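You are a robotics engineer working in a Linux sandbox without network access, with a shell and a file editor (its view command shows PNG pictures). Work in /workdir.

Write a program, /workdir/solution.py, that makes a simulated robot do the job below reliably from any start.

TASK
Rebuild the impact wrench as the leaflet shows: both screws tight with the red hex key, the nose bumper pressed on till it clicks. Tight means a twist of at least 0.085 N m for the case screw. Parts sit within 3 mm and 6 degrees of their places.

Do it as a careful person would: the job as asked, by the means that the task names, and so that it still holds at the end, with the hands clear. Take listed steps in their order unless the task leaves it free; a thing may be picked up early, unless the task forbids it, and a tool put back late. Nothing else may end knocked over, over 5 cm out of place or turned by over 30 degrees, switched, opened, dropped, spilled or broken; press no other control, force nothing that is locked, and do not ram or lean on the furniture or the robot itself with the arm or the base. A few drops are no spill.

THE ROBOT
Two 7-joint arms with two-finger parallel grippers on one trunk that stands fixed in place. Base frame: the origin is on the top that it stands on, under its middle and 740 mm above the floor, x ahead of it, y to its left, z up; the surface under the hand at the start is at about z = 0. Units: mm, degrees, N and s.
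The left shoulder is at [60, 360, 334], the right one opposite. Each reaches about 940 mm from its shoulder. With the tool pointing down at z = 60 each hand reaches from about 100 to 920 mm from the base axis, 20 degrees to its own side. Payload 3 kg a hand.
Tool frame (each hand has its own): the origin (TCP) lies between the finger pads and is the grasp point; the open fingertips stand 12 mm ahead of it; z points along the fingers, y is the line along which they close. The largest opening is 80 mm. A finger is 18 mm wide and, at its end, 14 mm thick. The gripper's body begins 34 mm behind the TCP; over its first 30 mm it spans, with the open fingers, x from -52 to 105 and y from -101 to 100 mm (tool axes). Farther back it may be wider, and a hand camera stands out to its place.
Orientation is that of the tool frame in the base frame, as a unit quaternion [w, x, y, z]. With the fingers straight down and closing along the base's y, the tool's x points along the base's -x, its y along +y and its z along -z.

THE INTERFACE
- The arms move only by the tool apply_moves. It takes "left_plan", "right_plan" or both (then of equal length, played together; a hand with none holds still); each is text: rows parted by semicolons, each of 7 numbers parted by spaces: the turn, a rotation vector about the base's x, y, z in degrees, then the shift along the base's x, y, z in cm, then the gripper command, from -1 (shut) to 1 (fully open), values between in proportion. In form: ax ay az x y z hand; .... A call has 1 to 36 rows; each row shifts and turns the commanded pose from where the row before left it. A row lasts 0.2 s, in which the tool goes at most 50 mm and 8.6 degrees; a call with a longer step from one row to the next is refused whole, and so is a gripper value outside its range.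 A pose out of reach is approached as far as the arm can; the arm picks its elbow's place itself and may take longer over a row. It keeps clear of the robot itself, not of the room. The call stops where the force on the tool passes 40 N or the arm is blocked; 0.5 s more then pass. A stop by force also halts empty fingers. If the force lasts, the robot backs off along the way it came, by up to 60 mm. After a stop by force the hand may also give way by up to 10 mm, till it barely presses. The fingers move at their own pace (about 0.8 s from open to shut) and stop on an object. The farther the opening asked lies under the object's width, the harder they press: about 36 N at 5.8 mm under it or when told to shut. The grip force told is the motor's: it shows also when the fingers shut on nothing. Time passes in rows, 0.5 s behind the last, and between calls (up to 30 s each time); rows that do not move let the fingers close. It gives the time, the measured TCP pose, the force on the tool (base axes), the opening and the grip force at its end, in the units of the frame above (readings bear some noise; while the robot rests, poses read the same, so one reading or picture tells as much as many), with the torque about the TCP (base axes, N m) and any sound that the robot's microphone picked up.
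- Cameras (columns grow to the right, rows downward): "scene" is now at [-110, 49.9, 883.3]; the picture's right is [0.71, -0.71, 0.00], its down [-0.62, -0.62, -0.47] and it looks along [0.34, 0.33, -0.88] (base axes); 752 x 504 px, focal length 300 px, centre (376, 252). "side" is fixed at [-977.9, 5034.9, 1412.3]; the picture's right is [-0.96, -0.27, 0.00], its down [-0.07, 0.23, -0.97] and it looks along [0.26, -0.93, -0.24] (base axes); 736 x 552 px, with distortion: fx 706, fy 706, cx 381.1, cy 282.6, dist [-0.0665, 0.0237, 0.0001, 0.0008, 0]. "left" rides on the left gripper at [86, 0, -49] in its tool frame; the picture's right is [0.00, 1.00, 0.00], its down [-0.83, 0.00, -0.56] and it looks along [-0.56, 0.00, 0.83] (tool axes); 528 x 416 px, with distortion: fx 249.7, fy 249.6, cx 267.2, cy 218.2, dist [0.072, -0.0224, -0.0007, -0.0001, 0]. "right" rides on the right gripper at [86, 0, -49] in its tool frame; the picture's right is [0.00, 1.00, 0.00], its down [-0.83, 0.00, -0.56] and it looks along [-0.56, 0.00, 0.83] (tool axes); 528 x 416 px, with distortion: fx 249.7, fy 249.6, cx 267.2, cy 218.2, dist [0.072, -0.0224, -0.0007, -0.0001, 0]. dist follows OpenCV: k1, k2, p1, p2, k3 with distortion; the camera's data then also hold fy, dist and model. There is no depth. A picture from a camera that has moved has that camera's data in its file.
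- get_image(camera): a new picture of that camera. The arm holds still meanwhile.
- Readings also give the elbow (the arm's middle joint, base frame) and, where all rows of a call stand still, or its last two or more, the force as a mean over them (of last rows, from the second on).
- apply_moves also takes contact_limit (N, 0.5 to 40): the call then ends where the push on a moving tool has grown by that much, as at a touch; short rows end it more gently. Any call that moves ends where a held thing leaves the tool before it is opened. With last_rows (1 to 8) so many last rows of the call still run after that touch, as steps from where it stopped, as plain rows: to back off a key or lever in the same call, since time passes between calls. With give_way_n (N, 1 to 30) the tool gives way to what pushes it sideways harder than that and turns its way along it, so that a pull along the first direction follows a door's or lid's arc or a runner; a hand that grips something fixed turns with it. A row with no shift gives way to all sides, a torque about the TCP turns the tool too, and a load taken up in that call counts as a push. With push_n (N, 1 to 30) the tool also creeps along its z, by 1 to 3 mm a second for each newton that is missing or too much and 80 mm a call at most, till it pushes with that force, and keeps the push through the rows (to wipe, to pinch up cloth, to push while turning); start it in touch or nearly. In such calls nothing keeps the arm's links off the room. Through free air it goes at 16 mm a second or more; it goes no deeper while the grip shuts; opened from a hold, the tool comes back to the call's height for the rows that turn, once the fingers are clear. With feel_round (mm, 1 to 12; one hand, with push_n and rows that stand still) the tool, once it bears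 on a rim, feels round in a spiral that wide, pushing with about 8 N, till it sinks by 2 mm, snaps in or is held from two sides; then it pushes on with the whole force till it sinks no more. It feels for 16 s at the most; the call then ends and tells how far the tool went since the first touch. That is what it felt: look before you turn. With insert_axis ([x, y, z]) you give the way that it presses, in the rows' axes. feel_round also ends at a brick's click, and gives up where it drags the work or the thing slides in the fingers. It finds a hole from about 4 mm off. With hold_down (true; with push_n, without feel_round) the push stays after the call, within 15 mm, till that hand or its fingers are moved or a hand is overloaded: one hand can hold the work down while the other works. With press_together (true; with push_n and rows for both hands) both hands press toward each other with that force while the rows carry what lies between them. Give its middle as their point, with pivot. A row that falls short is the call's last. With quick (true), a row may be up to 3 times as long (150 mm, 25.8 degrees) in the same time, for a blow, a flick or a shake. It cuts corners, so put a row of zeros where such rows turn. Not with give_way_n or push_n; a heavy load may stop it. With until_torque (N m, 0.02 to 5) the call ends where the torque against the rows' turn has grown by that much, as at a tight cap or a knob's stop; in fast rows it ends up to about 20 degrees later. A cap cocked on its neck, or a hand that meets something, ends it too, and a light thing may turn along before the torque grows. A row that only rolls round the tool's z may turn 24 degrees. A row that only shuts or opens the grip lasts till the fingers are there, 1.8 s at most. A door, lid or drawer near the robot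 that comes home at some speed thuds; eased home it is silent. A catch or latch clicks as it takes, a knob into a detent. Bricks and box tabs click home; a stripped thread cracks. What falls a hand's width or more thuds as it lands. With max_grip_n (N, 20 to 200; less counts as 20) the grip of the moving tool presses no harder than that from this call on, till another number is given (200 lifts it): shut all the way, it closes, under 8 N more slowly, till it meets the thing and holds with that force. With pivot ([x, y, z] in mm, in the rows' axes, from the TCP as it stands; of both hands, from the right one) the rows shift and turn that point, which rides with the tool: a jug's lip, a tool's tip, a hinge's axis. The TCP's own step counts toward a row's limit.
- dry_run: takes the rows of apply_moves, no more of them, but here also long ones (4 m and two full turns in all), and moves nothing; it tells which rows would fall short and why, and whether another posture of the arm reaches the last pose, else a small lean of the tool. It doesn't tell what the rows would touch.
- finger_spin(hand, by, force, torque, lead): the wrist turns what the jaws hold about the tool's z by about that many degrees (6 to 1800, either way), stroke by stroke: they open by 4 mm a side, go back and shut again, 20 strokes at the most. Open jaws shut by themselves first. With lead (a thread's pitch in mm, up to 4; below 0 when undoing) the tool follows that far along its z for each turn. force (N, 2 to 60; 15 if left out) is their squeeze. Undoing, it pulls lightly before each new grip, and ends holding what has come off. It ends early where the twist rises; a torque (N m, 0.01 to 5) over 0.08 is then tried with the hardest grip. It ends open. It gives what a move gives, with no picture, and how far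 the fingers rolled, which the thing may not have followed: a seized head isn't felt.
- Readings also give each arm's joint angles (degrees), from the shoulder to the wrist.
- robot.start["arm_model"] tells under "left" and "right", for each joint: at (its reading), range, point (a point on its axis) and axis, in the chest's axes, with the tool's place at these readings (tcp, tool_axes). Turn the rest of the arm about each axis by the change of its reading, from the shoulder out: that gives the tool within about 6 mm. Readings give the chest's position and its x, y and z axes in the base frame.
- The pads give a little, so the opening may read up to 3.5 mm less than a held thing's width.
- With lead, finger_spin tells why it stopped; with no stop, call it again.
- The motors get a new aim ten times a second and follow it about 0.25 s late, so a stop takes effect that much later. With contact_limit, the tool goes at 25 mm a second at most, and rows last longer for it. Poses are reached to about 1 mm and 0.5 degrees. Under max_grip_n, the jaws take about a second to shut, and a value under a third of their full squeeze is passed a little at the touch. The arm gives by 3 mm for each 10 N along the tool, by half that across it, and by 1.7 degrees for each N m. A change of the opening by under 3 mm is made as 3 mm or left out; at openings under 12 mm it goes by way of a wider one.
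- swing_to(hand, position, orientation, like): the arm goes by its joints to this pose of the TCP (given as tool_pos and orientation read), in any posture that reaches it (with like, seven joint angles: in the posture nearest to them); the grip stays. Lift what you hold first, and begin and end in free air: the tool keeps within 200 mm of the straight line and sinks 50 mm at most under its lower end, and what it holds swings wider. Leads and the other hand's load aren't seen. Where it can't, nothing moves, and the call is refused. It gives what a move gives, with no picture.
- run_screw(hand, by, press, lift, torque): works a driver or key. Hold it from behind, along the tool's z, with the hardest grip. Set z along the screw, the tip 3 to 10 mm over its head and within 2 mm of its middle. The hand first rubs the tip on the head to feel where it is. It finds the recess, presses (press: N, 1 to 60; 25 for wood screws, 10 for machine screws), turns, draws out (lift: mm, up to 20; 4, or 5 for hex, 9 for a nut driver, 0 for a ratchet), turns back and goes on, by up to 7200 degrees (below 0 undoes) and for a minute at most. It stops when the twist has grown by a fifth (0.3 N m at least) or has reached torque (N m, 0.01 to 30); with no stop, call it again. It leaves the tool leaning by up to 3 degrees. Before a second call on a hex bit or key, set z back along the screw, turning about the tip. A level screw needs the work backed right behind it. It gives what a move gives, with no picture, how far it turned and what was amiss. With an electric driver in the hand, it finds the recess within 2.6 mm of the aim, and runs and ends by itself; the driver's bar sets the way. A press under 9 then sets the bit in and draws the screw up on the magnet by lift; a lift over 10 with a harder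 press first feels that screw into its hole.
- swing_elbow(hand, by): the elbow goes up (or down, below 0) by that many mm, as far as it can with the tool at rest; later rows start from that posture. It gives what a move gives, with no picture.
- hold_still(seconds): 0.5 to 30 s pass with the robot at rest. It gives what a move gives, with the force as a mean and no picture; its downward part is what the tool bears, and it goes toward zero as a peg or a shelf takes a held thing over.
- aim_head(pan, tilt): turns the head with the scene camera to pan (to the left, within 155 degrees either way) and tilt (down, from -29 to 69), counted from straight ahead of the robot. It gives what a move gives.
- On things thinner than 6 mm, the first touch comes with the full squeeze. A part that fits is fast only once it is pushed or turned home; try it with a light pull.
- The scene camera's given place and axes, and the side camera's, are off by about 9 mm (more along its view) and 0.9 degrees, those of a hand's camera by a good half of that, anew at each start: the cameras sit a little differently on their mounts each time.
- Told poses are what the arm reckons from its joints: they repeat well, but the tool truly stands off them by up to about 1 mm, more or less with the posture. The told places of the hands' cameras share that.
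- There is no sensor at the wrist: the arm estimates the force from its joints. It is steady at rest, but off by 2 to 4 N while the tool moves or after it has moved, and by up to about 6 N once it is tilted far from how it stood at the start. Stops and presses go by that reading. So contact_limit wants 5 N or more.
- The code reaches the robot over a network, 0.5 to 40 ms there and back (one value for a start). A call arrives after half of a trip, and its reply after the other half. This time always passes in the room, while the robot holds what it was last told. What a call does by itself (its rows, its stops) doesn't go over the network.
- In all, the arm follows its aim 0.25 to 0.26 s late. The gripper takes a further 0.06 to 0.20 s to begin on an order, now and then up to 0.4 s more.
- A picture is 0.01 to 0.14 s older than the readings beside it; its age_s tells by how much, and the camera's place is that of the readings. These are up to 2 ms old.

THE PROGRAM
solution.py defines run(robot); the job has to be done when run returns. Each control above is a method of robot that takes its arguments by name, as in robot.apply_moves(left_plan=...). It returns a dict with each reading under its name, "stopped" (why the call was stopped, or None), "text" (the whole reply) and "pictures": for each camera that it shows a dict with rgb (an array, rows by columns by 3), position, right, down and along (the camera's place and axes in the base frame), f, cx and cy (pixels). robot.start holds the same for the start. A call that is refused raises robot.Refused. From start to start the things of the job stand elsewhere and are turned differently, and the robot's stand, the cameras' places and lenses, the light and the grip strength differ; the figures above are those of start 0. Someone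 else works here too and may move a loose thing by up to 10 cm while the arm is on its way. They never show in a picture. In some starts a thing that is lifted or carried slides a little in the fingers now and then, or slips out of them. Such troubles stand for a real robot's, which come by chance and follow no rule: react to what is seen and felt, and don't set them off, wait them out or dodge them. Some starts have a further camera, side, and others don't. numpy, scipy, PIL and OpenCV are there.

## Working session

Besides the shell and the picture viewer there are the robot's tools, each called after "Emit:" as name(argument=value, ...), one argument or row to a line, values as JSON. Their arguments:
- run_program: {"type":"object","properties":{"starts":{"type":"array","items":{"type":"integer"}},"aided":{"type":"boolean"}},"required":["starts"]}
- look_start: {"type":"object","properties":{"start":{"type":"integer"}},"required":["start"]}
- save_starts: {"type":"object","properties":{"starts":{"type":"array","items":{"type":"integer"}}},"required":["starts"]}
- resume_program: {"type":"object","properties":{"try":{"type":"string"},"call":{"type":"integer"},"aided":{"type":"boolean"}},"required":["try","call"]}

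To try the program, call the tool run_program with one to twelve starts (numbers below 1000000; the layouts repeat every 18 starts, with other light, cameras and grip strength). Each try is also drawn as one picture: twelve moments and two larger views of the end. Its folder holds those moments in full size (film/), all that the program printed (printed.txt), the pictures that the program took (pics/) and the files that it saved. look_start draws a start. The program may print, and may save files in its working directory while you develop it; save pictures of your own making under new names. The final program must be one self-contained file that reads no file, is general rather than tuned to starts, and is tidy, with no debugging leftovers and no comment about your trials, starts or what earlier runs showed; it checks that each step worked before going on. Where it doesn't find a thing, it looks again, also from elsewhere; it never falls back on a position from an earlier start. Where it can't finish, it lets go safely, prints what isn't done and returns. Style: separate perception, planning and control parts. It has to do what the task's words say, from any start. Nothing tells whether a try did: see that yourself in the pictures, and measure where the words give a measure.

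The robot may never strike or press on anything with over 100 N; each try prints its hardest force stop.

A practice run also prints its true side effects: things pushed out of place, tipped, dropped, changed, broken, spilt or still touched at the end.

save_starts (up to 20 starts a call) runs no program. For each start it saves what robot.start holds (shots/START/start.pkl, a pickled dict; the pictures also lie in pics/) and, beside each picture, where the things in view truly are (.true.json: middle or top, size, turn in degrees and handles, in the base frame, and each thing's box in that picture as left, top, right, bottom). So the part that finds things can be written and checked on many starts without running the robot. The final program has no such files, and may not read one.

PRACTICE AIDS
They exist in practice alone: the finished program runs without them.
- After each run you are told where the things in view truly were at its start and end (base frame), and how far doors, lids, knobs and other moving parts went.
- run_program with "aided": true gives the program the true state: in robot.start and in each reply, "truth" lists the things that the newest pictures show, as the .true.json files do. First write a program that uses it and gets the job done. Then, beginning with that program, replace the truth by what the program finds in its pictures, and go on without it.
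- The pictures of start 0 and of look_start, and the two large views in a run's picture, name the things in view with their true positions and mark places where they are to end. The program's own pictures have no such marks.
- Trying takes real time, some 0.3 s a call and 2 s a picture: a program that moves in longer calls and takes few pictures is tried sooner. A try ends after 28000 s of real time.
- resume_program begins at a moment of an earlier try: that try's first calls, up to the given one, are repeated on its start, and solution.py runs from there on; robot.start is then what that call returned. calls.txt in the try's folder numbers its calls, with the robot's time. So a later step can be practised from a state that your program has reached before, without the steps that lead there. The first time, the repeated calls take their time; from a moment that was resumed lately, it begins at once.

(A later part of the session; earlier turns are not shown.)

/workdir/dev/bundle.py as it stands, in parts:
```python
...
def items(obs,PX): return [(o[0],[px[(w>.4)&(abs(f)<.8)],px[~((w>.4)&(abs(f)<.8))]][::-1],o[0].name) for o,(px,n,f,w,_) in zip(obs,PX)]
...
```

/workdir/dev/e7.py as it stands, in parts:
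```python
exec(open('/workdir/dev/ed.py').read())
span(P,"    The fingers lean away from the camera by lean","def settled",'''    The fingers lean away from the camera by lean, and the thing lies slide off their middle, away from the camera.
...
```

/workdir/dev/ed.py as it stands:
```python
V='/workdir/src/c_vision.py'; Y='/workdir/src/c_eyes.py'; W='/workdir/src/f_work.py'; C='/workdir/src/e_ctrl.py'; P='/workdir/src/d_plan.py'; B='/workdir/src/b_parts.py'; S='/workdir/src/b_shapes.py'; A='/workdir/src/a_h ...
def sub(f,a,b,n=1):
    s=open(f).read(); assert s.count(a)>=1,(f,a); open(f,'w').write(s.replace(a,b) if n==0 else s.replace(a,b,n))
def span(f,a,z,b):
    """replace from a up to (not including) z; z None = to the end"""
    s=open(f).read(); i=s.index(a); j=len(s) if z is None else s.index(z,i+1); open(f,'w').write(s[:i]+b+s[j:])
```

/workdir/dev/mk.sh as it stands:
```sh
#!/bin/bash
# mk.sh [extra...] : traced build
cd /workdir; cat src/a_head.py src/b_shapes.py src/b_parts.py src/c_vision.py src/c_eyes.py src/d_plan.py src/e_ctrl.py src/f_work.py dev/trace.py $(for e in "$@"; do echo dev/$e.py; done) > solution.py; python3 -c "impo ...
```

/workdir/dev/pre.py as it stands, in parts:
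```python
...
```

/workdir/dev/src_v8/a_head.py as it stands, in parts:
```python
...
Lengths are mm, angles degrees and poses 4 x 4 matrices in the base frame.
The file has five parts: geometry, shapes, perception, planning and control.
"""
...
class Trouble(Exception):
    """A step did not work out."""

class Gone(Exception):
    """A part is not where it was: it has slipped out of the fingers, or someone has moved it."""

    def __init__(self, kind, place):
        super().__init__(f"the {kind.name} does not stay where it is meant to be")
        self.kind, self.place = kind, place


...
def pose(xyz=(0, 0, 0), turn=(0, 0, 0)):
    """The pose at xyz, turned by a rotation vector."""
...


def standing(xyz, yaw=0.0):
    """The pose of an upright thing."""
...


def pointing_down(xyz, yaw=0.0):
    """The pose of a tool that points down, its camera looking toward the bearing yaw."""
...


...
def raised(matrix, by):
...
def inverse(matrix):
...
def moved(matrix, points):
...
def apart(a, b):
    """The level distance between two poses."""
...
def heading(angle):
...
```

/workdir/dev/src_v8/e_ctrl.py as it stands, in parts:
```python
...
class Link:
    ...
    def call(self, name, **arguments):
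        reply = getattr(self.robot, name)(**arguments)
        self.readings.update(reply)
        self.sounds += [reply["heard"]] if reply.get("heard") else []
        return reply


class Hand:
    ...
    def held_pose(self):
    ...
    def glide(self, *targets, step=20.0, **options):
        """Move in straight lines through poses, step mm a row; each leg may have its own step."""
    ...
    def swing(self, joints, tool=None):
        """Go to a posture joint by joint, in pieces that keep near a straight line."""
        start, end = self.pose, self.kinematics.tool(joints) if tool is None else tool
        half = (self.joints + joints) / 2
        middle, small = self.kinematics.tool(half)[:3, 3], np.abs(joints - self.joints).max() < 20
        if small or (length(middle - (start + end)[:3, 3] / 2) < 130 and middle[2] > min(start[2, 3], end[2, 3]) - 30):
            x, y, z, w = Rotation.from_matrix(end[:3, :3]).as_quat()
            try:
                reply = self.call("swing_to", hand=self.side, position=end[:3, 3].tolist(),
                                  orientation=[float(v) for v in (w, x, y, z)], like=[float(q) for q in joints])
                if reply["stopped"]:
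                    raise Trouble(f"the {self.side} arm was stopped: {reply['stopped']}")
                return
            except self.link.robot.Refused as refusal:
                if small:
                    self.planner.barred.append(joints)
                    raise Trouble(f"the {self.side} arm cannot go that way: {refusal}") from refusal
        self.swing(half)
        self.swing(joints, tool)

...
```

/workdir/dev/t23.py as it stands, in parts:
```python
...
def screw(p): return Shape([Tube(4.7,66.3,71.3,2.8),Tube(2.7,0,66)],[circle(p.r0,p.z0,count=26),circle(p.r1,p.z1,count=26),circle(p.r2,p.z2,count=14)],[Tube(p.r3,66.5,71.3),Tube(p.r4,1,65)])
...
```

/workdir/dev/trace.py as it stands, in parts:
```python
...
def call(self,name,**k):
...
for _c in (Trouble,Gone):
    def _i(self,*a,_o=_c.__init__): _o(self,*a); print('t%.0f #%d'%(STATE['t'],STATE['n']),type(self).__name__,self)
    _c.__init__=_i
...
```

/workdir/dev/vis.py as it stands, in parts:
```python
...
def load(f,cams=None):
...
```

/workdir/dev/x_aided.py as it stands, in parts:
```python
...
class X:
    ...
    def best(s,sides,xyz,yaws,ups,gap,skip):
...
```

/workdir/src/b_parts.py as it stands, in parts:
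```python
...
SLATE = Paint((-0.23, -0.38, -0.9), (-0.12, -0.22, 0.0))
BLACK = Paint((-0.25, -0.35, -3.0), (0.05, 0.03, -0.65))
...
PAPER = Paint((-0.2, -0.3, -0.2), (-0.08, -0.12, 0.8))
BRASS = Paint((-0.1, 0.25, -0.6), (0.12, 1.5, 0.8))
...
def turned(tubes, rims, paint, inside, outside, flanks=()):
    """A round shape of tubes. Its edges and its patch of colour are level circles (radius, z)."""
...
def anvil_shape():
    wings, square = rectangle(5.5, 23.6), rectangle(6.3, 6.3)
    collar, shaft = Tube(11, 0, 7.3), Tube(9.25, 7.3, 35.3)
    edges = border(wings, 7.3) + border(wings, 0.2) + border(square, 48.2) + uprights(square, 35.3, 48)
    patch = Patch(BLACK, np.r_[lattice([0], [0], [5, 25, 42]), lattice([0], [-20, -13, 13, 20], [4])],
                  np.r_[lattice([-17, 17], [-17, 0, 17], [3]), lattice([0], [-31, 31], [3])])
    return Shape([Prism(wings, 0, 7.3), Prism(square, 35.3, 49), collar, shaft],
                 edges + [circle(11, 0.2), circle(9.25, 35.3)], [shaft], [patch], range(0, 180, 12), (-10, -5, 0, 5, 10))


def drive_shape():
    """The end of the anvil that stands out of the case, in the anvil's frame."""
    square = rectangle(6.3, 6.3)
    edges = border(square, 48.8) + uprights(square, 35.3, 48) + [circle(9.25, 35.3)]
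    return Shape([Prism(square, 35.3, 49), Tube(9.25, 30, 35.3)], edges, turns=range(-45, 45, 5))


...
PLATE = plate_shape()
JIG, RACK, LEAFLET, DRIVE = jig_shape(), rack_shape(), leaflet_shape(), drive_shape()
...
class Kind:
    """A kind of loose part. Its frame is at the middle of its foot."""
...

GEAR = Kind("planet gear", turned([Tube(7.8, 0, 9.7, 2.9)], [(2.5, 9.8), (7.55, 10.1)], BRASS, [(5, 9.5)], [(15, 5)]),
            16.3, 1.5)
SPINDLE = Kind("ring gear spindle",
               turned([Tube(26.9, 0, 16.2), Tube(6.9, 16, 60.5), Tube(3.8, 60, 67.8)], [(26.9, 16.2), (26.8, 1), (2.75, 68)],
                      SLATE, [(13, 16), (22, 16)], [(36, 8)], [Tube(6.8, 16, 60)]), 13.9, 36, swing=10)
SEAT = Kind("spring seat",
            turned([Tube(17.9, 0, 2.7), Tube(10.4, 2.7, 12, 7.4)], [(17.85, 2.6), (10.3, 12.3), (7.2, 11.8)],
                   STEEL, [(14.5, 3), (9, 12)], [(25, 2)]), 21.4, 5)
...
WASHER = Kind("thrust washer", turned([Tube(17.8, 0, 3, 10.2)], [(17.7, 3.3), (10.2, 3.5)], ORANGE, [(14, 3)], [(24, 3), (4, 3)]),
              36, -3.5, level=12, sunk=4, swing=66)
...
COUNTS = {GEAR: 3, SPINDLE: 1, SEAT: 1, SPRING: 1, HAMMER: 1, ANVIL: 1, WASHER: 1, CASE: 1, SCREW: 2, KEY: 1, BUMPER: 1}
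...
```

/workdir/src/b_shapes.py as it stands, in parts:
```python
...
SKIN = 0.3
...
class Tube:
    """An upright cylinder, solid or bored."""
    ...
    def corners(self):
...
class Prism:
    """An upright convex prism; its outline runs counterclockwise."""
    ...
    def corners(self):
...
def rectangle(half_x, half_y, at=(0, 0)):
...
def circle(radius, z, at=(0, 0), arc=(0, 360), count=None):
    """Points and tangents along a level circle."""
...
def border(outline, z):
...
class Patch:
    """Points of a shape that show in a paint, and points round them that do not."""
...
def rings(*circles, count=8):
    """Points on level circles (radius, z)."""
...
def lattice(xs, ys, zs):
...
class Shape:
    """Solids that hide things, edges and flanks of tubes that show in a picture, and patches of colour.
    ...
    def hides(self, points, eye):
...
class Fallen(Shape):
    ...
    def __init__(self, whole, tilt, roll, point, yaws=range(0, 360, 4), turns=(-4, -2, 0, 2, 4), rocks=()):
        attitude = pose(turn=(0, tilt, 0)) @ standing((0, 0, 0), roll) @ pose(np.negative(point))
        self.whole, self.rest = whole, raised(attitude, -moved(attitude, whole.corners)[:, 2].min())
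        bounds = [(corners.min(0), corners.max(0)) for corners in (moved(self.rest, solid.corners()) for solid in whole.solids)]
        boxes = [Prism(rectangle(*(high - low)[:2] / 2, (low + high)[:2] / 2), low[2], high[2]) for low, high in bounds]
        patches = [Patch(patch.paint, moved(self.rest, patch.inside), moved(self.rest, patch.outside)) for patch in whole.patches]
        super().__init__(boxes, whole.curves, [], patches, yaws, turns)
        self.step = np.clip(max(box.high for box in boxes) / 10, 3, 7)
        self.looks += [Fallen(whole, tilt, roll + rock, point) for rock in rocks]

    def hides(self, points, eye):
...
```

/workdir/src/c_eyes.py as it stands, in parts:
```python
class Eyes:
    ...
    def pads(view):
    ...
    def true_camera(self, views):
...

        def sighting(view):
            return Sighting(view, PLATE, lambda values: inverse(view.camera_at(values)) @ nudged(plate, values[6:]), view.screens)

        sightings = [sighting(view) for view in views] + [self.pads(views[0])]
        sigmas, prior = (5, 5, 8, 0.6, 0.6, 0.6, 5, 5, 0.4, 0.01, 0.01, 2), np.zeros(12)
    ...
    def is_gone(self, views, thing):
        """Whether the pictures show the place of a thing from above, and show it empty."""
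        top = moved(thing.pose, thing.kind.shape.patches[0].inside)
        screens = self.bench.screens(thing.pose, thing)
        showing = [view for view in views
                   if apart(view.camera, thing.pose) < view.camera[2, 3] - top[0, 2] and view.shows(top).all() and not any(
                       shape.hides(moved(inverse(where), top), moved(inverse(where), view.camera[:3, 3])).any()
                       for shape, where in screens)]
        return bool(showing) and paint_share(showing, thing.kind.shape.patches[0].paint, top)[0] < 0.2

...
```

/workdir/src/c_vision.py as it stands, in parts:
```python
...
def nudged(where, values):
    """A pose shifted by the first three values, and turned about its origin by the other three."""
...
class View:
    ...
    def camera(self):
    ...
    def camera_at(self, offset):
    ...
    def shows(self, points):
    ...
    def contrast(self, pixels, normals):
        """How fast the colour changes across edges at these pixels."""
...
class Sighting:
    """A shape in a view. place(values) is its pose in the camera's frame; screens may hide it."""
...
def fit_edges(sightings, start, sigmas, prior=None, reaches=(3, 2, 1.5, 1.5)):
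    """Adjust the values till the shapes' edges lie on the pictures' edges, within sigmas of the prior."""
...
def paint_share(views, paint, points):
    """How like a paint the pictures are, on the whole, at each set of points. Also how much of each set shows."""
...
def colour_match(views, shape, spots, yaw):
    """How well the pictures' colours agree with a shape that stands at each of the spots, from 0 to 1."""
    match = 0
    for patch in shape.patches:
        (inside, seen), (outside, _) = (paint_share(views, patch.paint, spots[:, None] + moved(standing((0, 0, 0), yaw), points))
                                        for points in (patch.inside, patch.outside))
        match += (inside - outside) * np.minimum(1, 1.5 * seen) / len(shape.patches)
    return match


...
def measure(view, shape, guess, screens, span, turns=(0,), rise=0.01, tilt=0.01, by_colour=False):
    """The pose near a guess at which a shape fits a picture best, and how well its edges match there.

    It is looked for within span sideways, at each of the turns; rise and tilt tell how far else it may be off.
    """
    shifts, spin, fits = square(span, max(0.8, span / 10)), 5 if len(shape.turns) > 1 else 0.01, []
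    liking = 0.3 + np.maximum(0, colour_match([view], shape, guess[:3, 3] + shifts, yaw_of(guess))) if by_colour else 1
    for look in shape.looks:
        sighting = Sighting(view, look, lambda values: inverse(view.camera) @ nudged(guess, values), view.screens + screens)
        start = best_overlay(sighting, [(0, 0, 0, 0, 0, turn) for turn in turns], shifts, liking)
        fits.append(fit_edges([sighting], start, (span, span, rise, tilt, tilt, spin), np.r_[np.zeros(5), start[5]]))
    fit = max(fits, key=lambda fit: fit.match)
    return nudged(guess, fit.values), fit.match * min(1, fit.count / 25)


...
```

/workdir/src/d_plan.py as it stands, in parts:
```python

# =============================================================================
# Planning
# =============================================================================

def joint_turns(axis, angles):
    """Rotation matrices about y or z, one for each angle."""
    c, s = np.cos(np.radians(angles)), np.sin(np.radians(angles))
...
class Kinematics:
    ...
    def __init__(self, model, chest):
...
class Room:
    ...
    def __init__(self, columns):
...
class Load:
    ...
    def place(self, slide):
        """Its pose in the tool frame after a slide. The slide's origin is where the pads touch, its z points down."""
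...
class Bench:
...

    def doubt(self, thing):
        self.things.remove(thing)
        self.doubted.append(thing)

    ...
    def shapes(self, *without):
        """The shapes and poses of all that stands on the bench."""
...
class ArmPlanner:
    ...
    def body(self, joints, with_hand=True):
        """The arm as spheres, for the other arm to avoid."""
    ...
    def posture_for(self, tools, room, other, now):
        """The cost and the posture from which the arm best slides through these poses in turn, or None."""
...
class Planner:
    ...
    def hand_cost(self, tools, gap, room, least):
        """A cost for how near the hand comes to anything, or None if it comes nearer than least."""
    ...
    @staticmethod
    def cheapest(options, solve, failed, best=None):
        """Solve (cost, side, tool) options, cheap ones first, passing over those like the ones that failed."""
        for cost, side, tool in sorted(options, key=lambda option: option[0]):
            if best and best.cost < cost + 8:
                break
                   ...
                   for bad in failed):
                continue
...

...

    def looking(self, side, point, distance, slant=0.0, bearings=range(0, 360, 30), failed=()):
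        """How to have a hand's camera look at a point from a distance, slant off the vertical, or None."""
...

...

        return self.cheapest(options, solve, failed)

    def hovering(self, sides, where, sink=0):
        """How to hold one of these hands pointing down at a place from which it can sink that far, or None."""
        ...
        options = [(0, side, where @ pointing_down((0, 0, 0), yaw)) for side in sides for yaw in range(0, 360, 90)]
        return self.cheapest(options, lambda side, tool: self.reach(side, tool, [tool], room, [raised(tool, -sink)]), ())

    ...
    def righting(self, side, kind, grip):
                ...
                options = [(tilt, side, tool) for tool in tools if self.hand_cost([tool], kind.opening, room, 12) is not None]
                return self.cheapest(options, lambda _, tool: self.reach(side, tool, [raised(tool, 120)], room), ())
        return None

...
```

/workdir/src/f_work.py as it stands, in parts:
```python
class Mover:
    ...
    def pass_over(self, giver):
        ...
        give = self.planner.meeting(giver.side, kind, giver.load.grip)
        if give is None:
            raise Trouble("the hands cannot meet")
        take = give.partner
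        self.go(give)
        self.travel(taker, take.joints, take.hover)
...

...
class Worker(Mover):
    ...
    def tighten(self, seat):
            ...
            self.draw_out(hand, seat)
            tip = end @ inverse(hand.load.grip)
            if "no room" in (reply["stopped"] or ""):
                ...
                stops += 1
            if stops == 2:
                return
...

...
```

```bash
cd /workdir; cat > /tmp/e.py <<'EOF'
exec(open('/workdir/dev/ed.py').read())
sub(A,'''class Gone(Exception):''','''class Refusal(Trouble):
    """The robot would not take a call."""


class Gone(Exception):''')
sub(C,'''        reply = getattr(self.robot, name)(**arguments)
''','''        try:
            reply = getattr(self.robot, name)(**arguments)
        except self.robot.Refused as refusal:
            raise Refusal(f"{name} was refused: {refusal}") from refusal
''')
sub(C,'''            except self.link.robot.Refused as refusal:
                if small:
                    self.planner.barred.append(joints)
                    raise Trouble(f"the {self.side} arm cannot go that way: {refusal}") from refusal
''','''            except Refusal:
                if small:
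                    self.planner.barred.append(joints)
                    raise
''')
sub(A,'The file has five parts: geometry, shapes, perception, planning and control.','The sections: geometry, shapes, the parts of the job, perception, planning and control.')
s=open(B).read(); open(B,'w').write('''

# =============================================================================
# The parts of the job
# =============================================================================
'''+s)
sub(P,'bearings=range(0, 360, 30), failed=()):','bearings=range(0, 360, 30)):')
sub(P,'''        return self.cheapest(options, solve, failed)

    def hovering''','''        return self.cheapest(options, solve)

    def hovering''')
sub(P,'def cheapest(options, solve, failed, best=None):','def cheapest(options, solve, failed=(), best=None):')
sub(P,'[raised(tool, -sink)]), ())','[raised(tool, -sink)]))')
sub(P,'[raised(tool, 120)], room), ())','[raised(tool, 120)], room))')
sub(T,"def _i(self,*a,_o=_c.__init__): _o(self,*a); print(","def _i(self,*a,_o=_c.__init__): _o(self,*a); type(self) is Refusal or print(")
for f in (S,V,P,C):
    s=open(f).read()
    if not s.startswith('\n\n#'): open(f,'w').write('\n'+s)
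EOF
python3 /tmp/e.py; for f in src/*.py; do awk -v f=${f:4:5} 'length>120 {print f":"NR": "$0}' $f; done; head -c 50 src/c_eyes.py | cat -A | head -3;  head -c 50 src/f_work.py | cat -A | head -3
```

```text
b_par:28:     return Shape(tubes, [circle(radius, z) for radius, z in rims], flanks, [Patch(paint, rings(*inside), rings(*outside))])
b_par:50:                  edges + [circle(11, 0.2), circle(9.25, 35.3)], [shaft], [patch], range(0, 180, 12), (-10, -5, 0, 5, 10))
b_par:62:     edges = [circle(radius, z) for radius, z in ((30.9, 76.9), (31.1, 73.1), (31, 1.2), (16, 79.5), (16.1, 90.6), (9.95, 91.1))]
b_par:112:     return Shape(solids + PLATE.solids, PLATE.curves + border(board, -58), [], patches, range(0, 360, 8), range(-8, 9, 2))
b_par:131:                Patch(PAPER, lattice([0], [-202, 202], [8, 30, 60]) @ lean, lattice([0], [-222, 222], [8, 30, 60]) @ lean)]
b_par:132:     steps = [Prism(rectangle(96.5 - 8.5 * step, 210, (96.5 + 8.5 * step, 0)), 0, 33.2 * (step + 1)) for step in range(8)]
b_par:188:                turned([Tube(26.9, 0, 16.2), Tube(6.9, 16, 60.5), Tube(3.8, 60, 67.8)], [(26.9, 16.2), (26.8, 1), (2.75, 68)],
b_par:198: WASHER = Kind("thrust washer", turned([Tube(17.8, 0, 3, 10.2)], [(17.7, 3.3), (10.2, 3.5)], ORANGE, [(14, 3)], [(24, 3), (4, 3)]),
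b_sha:27:         return (last > first) & (near < self.radius - SKIN) & (np.maximum(far_a, far_b) > self.bore + SKIN * (self.bore > 0))
b_sha:171:         bounds = [(corners.min(0), corners.max(0)) for corners in (moved(self.rest, solid.corners()) for solid in whole.solids)]
b_sha:173:         patches = [Patch(patch.paint, moved(self.rest, patch.inside), moved(self.rest, patch.outside)) for patch in whole.patches]
c_eye:24:         fit = fit_edges([self.pads(view) for view in views], start, (5, 5, 8, 0.3, 0.3, 0.5), np.zeros(6), (4, 3, 2, 1.5, 1.5))
c_eye:35:             return Sighting(view, PLATE, lambda values: inverse(view.camera_at(values)) @ nudged(plate, values[6:]), view.screens)
c_eye:79:                    if apart(view.camera, thing.pose) < view.camera[2, 3] - top[0, 2] and view.shows(top).all() and not any(
c_eye:100:         kinds = [kind for kind, count in COUNTS.items() if sum(thing.fitted and thing.kind is kind for thing in bench.things) < count]
c_eye:138:         sigmas = np.array((0.5 * kind.creep, 0.4, 1.5, 0.4, kind.creep if kind.swing else 0.3, 1.0 if kind.period else 0.01))
c_eye:169:         others = [(thing.kind.shape, thing.pose) for thing in self.bench.things if thing.fitted and thing.kind.shape is not shape]
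c_vis:131:     return (image[i, j] * (1 - u) + image[i, j + 1] * u) * (1 - v) + (image[i + 1, j] * (1 - u) + image[i + 1, j + 1] * u) * v
c_vis:219:         merits = liking * (np.minimum(view.contrast(pixels, normals), 12) * view.inside(pixels, 0)).sum(1) / (len(points) + 10)
c_vis:239:         (inside, seen), (outside, _) = (paint_share(views, patch.paint, spots[:, None] + moved(standing((0, 0, 0), yaw), points))
c_vis:276:         sighting = Sighting(view, look, lambda values: inverse(view.camera) @ nudged(guess, values), view.screens + screens)
d_pla:160:             if top + far < low[2] or np.any(low[:2] > (x + reach, y + reach)) or np.any(high[:2] < (x - reach, y - reach)):
d_pla:235:         return max([thing.pose[2, 3] + thing.kind.height for thing in self.things if apart(thing.pose, where) < within], default=0)
d_pla:239:         return [*self.fixtures.items(), *((thing.kind.shape, thing.pose) for thing in self.things if thing not in without)]
d_pla:243:         return [(shape, at) for shape, at in self.shapes(*without) if apart(at, where) < shape.reach + 90 and shape is not LEAFLET]
d_pla:423:     return thing.pose @ pointing_down((thing.kind.hold, 0, floor + rise) - back * heading(turn), turn) @ pose(turn=(0, -lean, 0))
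d_pla:440:     rims = [corners[:len(corners) // 2:1 + len(corners) // 18] for corners in (solid.corners() for solid in kind.shape.solids)]
d_pla:557:         if (best is None or best.cost > 70) and thing.kind is not WASHER and (thing.kind.fallen or not (seat and seat.straight)):
d_pla:579:         """The best place on the bench or in the rack from which a hand's load can be taken again for a seat, or None."""
d_pla:632:             take = give and taker.planner.posture_for([hover, tool], room, giver.planner.body(give.joints, False), give.park)
d_pla:648:                 options = [(tilt, side, tool) for tool in tools if self.hand_cost([tool], kind.opening, room, 12) is not None]
f_wor:143:         """Lift the held thing clear of its seat, unless it sticks. A long one may have been levered round: look at it."""
f_wor:144:         if hand.glide(raised(hand.pose, max(0, seat.pose[2, 3] + seat.entry + 6 - hand.held_pose[2, 3])), step=6)["stopped"]:
f_wor:392:         """Turn a screw in with the key till the twist rises. A key that jams beside the head feels alike, so do it twice."""
f_wor:406:             if "twist" in (reply["stopped"] or "") and 6 < seat.pose[2, 3] - tip[2, 3] < 17 and apart(tip, seat.pose) < 8:
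$
$
class Eyes:$
$
$
class Mover:$
```

```bash
cd /workdir; cat > /tmp/e.py <<'EOF'
exec(open('/workdir/dev/ed.py').read())
sub(B,'''    return Shape(tubes, [circle(radius, z) for radius, z in rims], flanks, [Patch(paint, rings(*inside), rings(*outside))])''',
'''    patch = Patch(paint, rings(*inside), rings(*outside))
    return Shape(tubes, [circle(radius, z) for radius, z in rims], flanks, [patch])''')
span(B,'''    patch = Patch(BLACK, np.r_[lattice([0], [0], [5, 25, 42])''','def drive_shape','''    edges += [circle(11, 0.2), circle(9.25, 35.3)]
    patch = Patch(BLACK, np.r_[lattice([0], [0], [5, 25, 42]), lattice([0], [-20, -13, 13, 20], [4])],
                  np.r_[lattice([-17, 17], [-17, 0, 17], [3]), lattice([0], [-31, 31], [3])])
    solids = [Prism(wings, 0, 7.3), Prism(square, 35.3, 49), collar, shaft]
    return Shape(solids, edges, [shaft], [patch], range(0, 180, 12), (-10, -5, 0, 5, 10))


''')
sub(B,'''    edges = [circle(radius, z) for radius, z in ((30.9, 76.9), (31.1, 73.1), (31, 1.2), (16, 79.5), (16.1, 90.6), (9.95, 91.1))]''',
'''    rims = (30.9, 76.9), (31.1, 73.1), (31, 1.2), (16, 79.5), (16.1, 90.6), (9.95, 91.1)
    edges = [circle(radius, z) for radius, z in rims]''')
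sub(B,'''    return Shape(solids + PLATE.solids, PLATE.curves + border(board, -58), [], patches, range(0, 360, 8), range(-8, 9, 2))''',
'''    edges = PLATE.curves + border(board, -58)
    return Shape(solids + PLATE.solids, edges, [], patches, range(0, 360, 8), range(-8, 9, 2))''')
sub(B,'''               Patch(PAPER, lattice([0], [-202, 202], [8, 30, 60]) @ lean, lattice([0], [-222, 222], [8, 30, 60]) @ lean)]
    steps = [Prism(rectangle(96.5 - 8.5 * step, 210, (96.5 + 8.5 * step, 0)), 0, 33.2 * (step + 1)) for step in range(8)]''',
'''               Patch(PAPER, *(lattice([0], [-half, half], [8, 30, 60]) @ lean for half in (202, 222)))]
    steps = [Prism(rectangle(96.5 - 8.5 * step, 210, (96.5 + 8.5 * step, 0)), 0, 33.2 * (step + 1))
             for step in range(8)]''')
span(B,'GEAR = Kind("planet gear"','SEAT = Kind(','''GEAR = Kind("planet gear",
            turned([Tube(7.8, 0, 9.7, 2.9)], [(2.5, 9.8), (7.55, 10.1)], BRASS, [(5, 9.5)], [(15, 5)]), 16.3, 1.5)
SPINDLE = Kind("ring gear spindle",
               turned([Tube(26.9, 0, 16.2), Tube(6.9, 16, 60.5), Tube(3.8, 60, 67.8)],
                      [(26.9, 16.2), (26.8, 1), (2.75, 68)],
                      SLATE, [(13, 16), (22, 16)], [(36, 8)], [Tube(6.8, 16, 60)]), 13.9, 36, swing=10)
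''')
sub(B,'''WASHER = Kind("thrust washer", turned(''','''WASHER = Kind("thrust washer",
              turned(''')
sub(S,'''        return (last > first) & (near < self.radius - SKIN) & (np.maximum(far_a, far_b) > self.bore + SKIN * (self.bore > 0))''',
'''        leaves_bore = np.maximum(far_a, far_b) > self.bore + SKIN * (self.bore > 0)
        return (last > first) & (near < self.radius - SKIN) & leaves_bore''')
span(S,'''        bounds = [(corners.min(0)''','''        super().__init__(boxes''','''        laid = partial(moved, self.rest)
        bounds = [(laid(solid.corners()).min(0), laid(solid.corners()).max(0)) for solid in whole.solids]
        boxes = [Prism(rectangle(*(high - low)[:2] / 2, (low + high)[:2] / 2), low[2], high[2]) for low, high in bounds]
        patches = [Patch(patch.paint, laid(patch.inside), laid(patch.outside)) for patch in whole.patches]
''')
sub(Y,'''        fit = fit_edges([self.pads(view) for view in views], start, (5, 5, 8, 0.3, 0.3, 0.5), np.zeros(6), (4, 3, 2, 1.5, 1.5))''',
'''        sightings = [self.pads(view) for view in views]
        fit = fit_edges(sightings, start, (5, 5, 8, 0.3, 0.3, 0.5), np.zeros(6), (4, 3, 2, 1.5, 1.5))''')
sub(Y,'''        def sighting(view):
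            return Sighting(view, PLATE, lambda values: inverse(view.camera_at(values)) @ nudged(plate, values[6:]), view.screens)

        sightings = [sighting(view) for view in views] + [self.pads(views[0])]''',
'''        def place(view, values):
            return inverse(view.camera_at(values)) @ nudged(plate, values[6:])

        sightings = [Sighting(view, PLATE, partial(place, view), view.screens) for view in views]
        sightings.append(self.pads(views[0]))''')
span(Y,'''        showing = [view for view in views
                   if apart''','''        return bool(showing)''','''
        def is_clear(eye):
            return not any(shape.hides(moved(inverse(where), top), moved(inverse(where), eye)).any()
                           for shape, where in screens)

        above = [view for view in views if apart(view.camera, thing.pose) < view.camera[2, 3] - top[0, 2]]
        showing = [view for view in above if view.shows(top).all() and is_clear(view.camera[:3, 3])]
''')
sub(Y,'''        kinds = [kind for kind, count in COUNTS.items() if sum(thing.fitted and thing.kind is kind for thing in bench.things) < count]
''','''        fitted = [thing.kind for thing in bench.fitted()]
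        kinds = [kind for kind, count in COUNTS.items() if fitted.count(kind) < count]
''')
sub(Y,'''        sigmas = np.array((0.5 * kind.creep, 0.4, 1.5, 0.4, kind.creep if kind.swing else 0.3, 1.0 if kind.period else 0.01))''',
'''        sigmas = (0.5 * kind.creep, 0.4, 1.5, 0.4, kind.creep if kind.swing else 0.3, 1.0 if kind.period else 0.01)''')
sub(Y,'''for thing in self.bench.things if thing.fitted and thing.kind.shape is not shape]''','''for thing in self.bench.fitted() if thing.kind.shape is not shape]''')
sub(P,'''    def doubt(self, thing):''','''    def fitted(self):
        return [thing for thing in self.things if thing.fitted]

    def doubt(self, thing):''')
sub(V,'''    return (image[i, j] * (1 - u) + image[i, j + 1] * u) * (1 - v) + (image[i + 1, j] * (1 - u) + image[i + 1, j + 1] * u) * v''',
'''    upper, lower = (image[row, j] * (1 - u) + image[row, j + 1] * u for row in (i, i + 1))
    return upper * (1 - v) + lower * v''')
sub(V,'''        merits = liking * (np.minimum(view.contrast(pixels, normals), 12) * view.inside(pixels, 0)).sum(1) / (len(points) + 10)''',
'''        contrast = np.minimum(view.contrast(pixels, normals), 12) * view.inside(pixels, 0)
        merits = liking * contrast.sum(1) / (len(points) + 10)''')
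span(V,'''    match = 0
    for patch in shape.patches:''','''        match += (inside''','''    match, turn = 0, standing((0, 0, 0), yaw)
    for patch in shape.patches:
        inside, seen = paint_share(views, patch.paint, spots[:, None] + moved(turn, patch.inside))
        outside, _ = paint_share(views, patch.paint, spots[:, None] + moved(turn, patch.outside))
''')
sub(V,'''    for look in shape.looks:
        sighting = Sighting(view, look, lambda values: inverse(view.camera) @ nudged(guess, values), view.screens + screens)''',
'''    screens = view.screens + screens
    for look in shape.looks:
        sighting = Sighting(view, look, lambda values: inverse(view.camera) @ nudged(guess, values), screens)''')
sub(P,'''            if top + far < low[2] or np.any(low[:2] > (x + reach, y + reach)) or np.any(high[:2] < (x - reach, y - reach)):''',
'''            if top + far < low[2] or np.any(low[:2] - reach > (x, y)) or np.any(high[:2] + reach < (x, y)):''')
sub(P,'''        return max([thing.pose[2, 3] + thing.kind.height for thing in self.things if apart(thing.pose, where) < within], default=0)''',
'''        near = [thing for thing in self.things if apart(thing.pose, where) < within]
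        return max((thing.pose[2, 3] + thing.kind.height for thing in near), default=0)''')
sub(P,'''        return [*self.fixtures.items(), *((thing.kind.shape, thing.pose) for thing in self.things if thing not in without)]''',
'''        parts = [(thing.kind.shape, thing.pose) for thing in self.things if thing not in without]
        return [*self.fixtures.items(), *parts]''')
sub(P,'''        return [(shape, at) for shape, at in self.shapes(*without) if apart(at, where) < shape.reach + 90 and shape is not LEAFLET]''',
'''        return [(shape, at) for shape, at in self.shapes(*without)
                if apart(at, where) < shape.reach + 90 and shape is not LEAFLET]''')
sub(P,'''    return thing.pose @ pointing_down((thing.kind.hold, 0, floor + rise) - back * heading(turn), turn) @ pose(turn=(0, -lean, 0))''',
'''    point = (thing.kind.hold, 0, floor + rise) - back * heading(turn)
    return thing.pose @ pointing_down(point, turn) @ pose(turn=(0, -lean, 0))''')
sub(P,'''    rims = [corners[:len(corners) // 2:1 + len(corners) // 18] for corners in (solid.corners() for solid in kind.shape.solids)]''',
'''    corners = [solid.corners() for solid in kind.shape.solids]
    rims = [each[:len(each) // 2:1 + len(each) // 18] for each in corners]''')
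sub(P,'''        if (best is None or best.cost > 70) and thing.kind is not WASHER and (thing.kind.fallen or not (seat and seat.straight)):''',
'''        may_lean = thing.kind is not WASHER and (thing.kind.fallen or not (seat and seat.straight))
        if may_lean and (best is None or best.cost > 70):''')
sub(P,'''"""The best place on the bench or in the rack from which a hand's load can be taken again for a seat, or None."""''','''"""The best place on the bench or in the rack from which a load can be taken again for a seat, or None."""''')
sub(P,'''            take = give and taker.planner.posture_for([hover, tool], room, giver.planner.body(give.joints, False), give.park)
''','''            if give is None:
                continue
            take = taker.planner.posture_for([hover, tool], room, giver.planner.body(give.joints, False), give.park)
''')
sub(P,'''                options = [(tilt, side, tool) for tool in tools if self.hand_cost([tool], kind.opening, room, 12) is not None]''',
'''                options = [(tilt, side, tool) for tool in tools
                           if self.hand_cost([tool], kind.opening, room, 12) is not None]''')
sub(W,'''"""Lift the held thing clear of its seat, unless it sticks. A long one may have been levered round: look at it."""
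        if hand.glide(raised(hand.pose, max(0, seat.pose[2, 3] + seat.entry + 6 - hand.held_pose[2, 3])), step=6)["stopped"]:''',
'''"""Lift the held thing clear of its seat, unless it sticks. Look whether a long one has been levered round."""
        lift = max(0, seat.pose[2, 3] + seat.entry + 6 - hand.held_pose[2, 3])
        if hand.glide(raised(hand.pose, lift), step=6)["stopped"]:''')
sub(W,'''"""Turn a screw in with the key till the twist rises. A key that jams beside the head feels alike, so do it twice."""''',
'''"""Turn a screw in with the key till the twist has risen twice in a row: a jam can feel like a tight screw."""''')
span(W,'''            tip = end @ inverse(hand.load.grip)''','''            if stops == 2:''','''            tip, why = end @ inverse(hand.load.grip), reply["stopped"] or ""
            if "no room" in why:
                seat = replace(seat, cramped=hand.side)
            if reply.get("turned", 0) > 100:
                stops = 0
            if "twist" in why and 6 < seat.pose[2, 3] - tip[2, 3] < 17 and apart(tip, seat.pose) < 8:
                stops += 1
''')
EOF
python3 /tmp/e.py; cat src/*.py | awk 'length>120'; bash dev/mk.sh; cat > dev/unused.py <<'EOF'
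import ast,re,collections
s=''.join(open('/workdir/src/%s.py'%n).read() for n in 'a_head b_shapes b_parts c_vision c_eyes d_plan e_ctrl f_work'.split())
t=ast.parse(s); words=collections.Counter(re.findall(r'[A-Za-z_]\w*',s))
print('once:',[n for n in {x.name for x in ast.walk(t) if isinstance(x,(ast.FunctionDef,ast.ClassDef))}|{x.id for x in ast.walk(t) if isinstance(x,ast.Name)}|{a.asname or a.name for x in ast.walk(t) if isinstance(x,(ast.Import,ast.ImportFrom)) for a in x.names}|{x.attr for x in ast.walk(t) if isinstance(x,ast.Attribute) and isinstance(x.ctx,ast.Store)} if words[n]==1 and not hasattr(__builtins__,n)])
for f in ast.walk(t):
    if isinstance(f,ast.FunctionDef):
        st={x.id for x in ast.walk(f) if isinstance(x,ast.Name) and isinstance(x.ctx,ast.Store)}|{a.arg for a in f.args.args}
        ld={x.id for x in ast.walk(f) if isinstance(x,ast.Name) and isinstance(x.ctx,ast.Load)}
        if st-ld-{'_','self'}: print(f.name,st-ld)
print('blank runs',len(re.findall(r'\n\n\n\n',s)),'lines',s.count('\n'))
exec(compile(s,'s','exec'),{})
EOF
python3 dev/unused.py; python3 dev/side5.py | head -2
```

```text
once: ['__post_init__']
blank runs 1 lines 2457
0203_sear now m0.78 c1.00 d0.6 | a m0.75 c1.00 d0.8 | b m0.79 c1.00 d0.6 | c m0.74 c1.00 d0.7 | up m0.34 c0.48
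0205_find now m0.62 c1.00 d1.3 | a m0.54 c1.00 d1.5 | b m0.64 c1.00 d1.3 | c m0.61 c1.00 d1.7 | up m0.25 c0.75
```

```bash
cd /workdir; for f in src/*.py; do echo $f $(head -c 4 $f | xxd -p) $(tail -c 4 $f | xxd -p); done; python3 - <<'EOF'
import glob,re
for f in glob.glob('/workdir/src/*.py'):
    s=open(f).read().strip('\n')+'\n'
    s=re.sub(r'\n{4,}','\n\n\n',s)
    open(f,'w').write(s if 'a_head' in f else '\n\n'+s)
EOF
python3 dev/unused.py; bash dev/mk.sh; cp -r src dev/src_v9
```

```text
src/a_head.py
src/b_parts.py
src/b_shapes.py
src/c_eyes.py
src/c_vision.py
src/d_plan.py
src/e_ctrl.py
src/f_work.py
once: ['__post_init__']
blank runs 0 lines 2456
bash: xxd: command not found
bash: xxd: command not found
bash: xxd: command not found
bash: xxd: command not found
bash: xxd: command not found
bash: xxd: command not found
bash: xxd: command not found
bash: xxd: command not found
bash: xxd: command not found
bash: xxd: command not found
bash: xxd: command not found
bash: xxd: command not found
bash: xxd: command not found
bash: xxd: command not found
bash: xxd: command not found
bash: xxd: command not found
```

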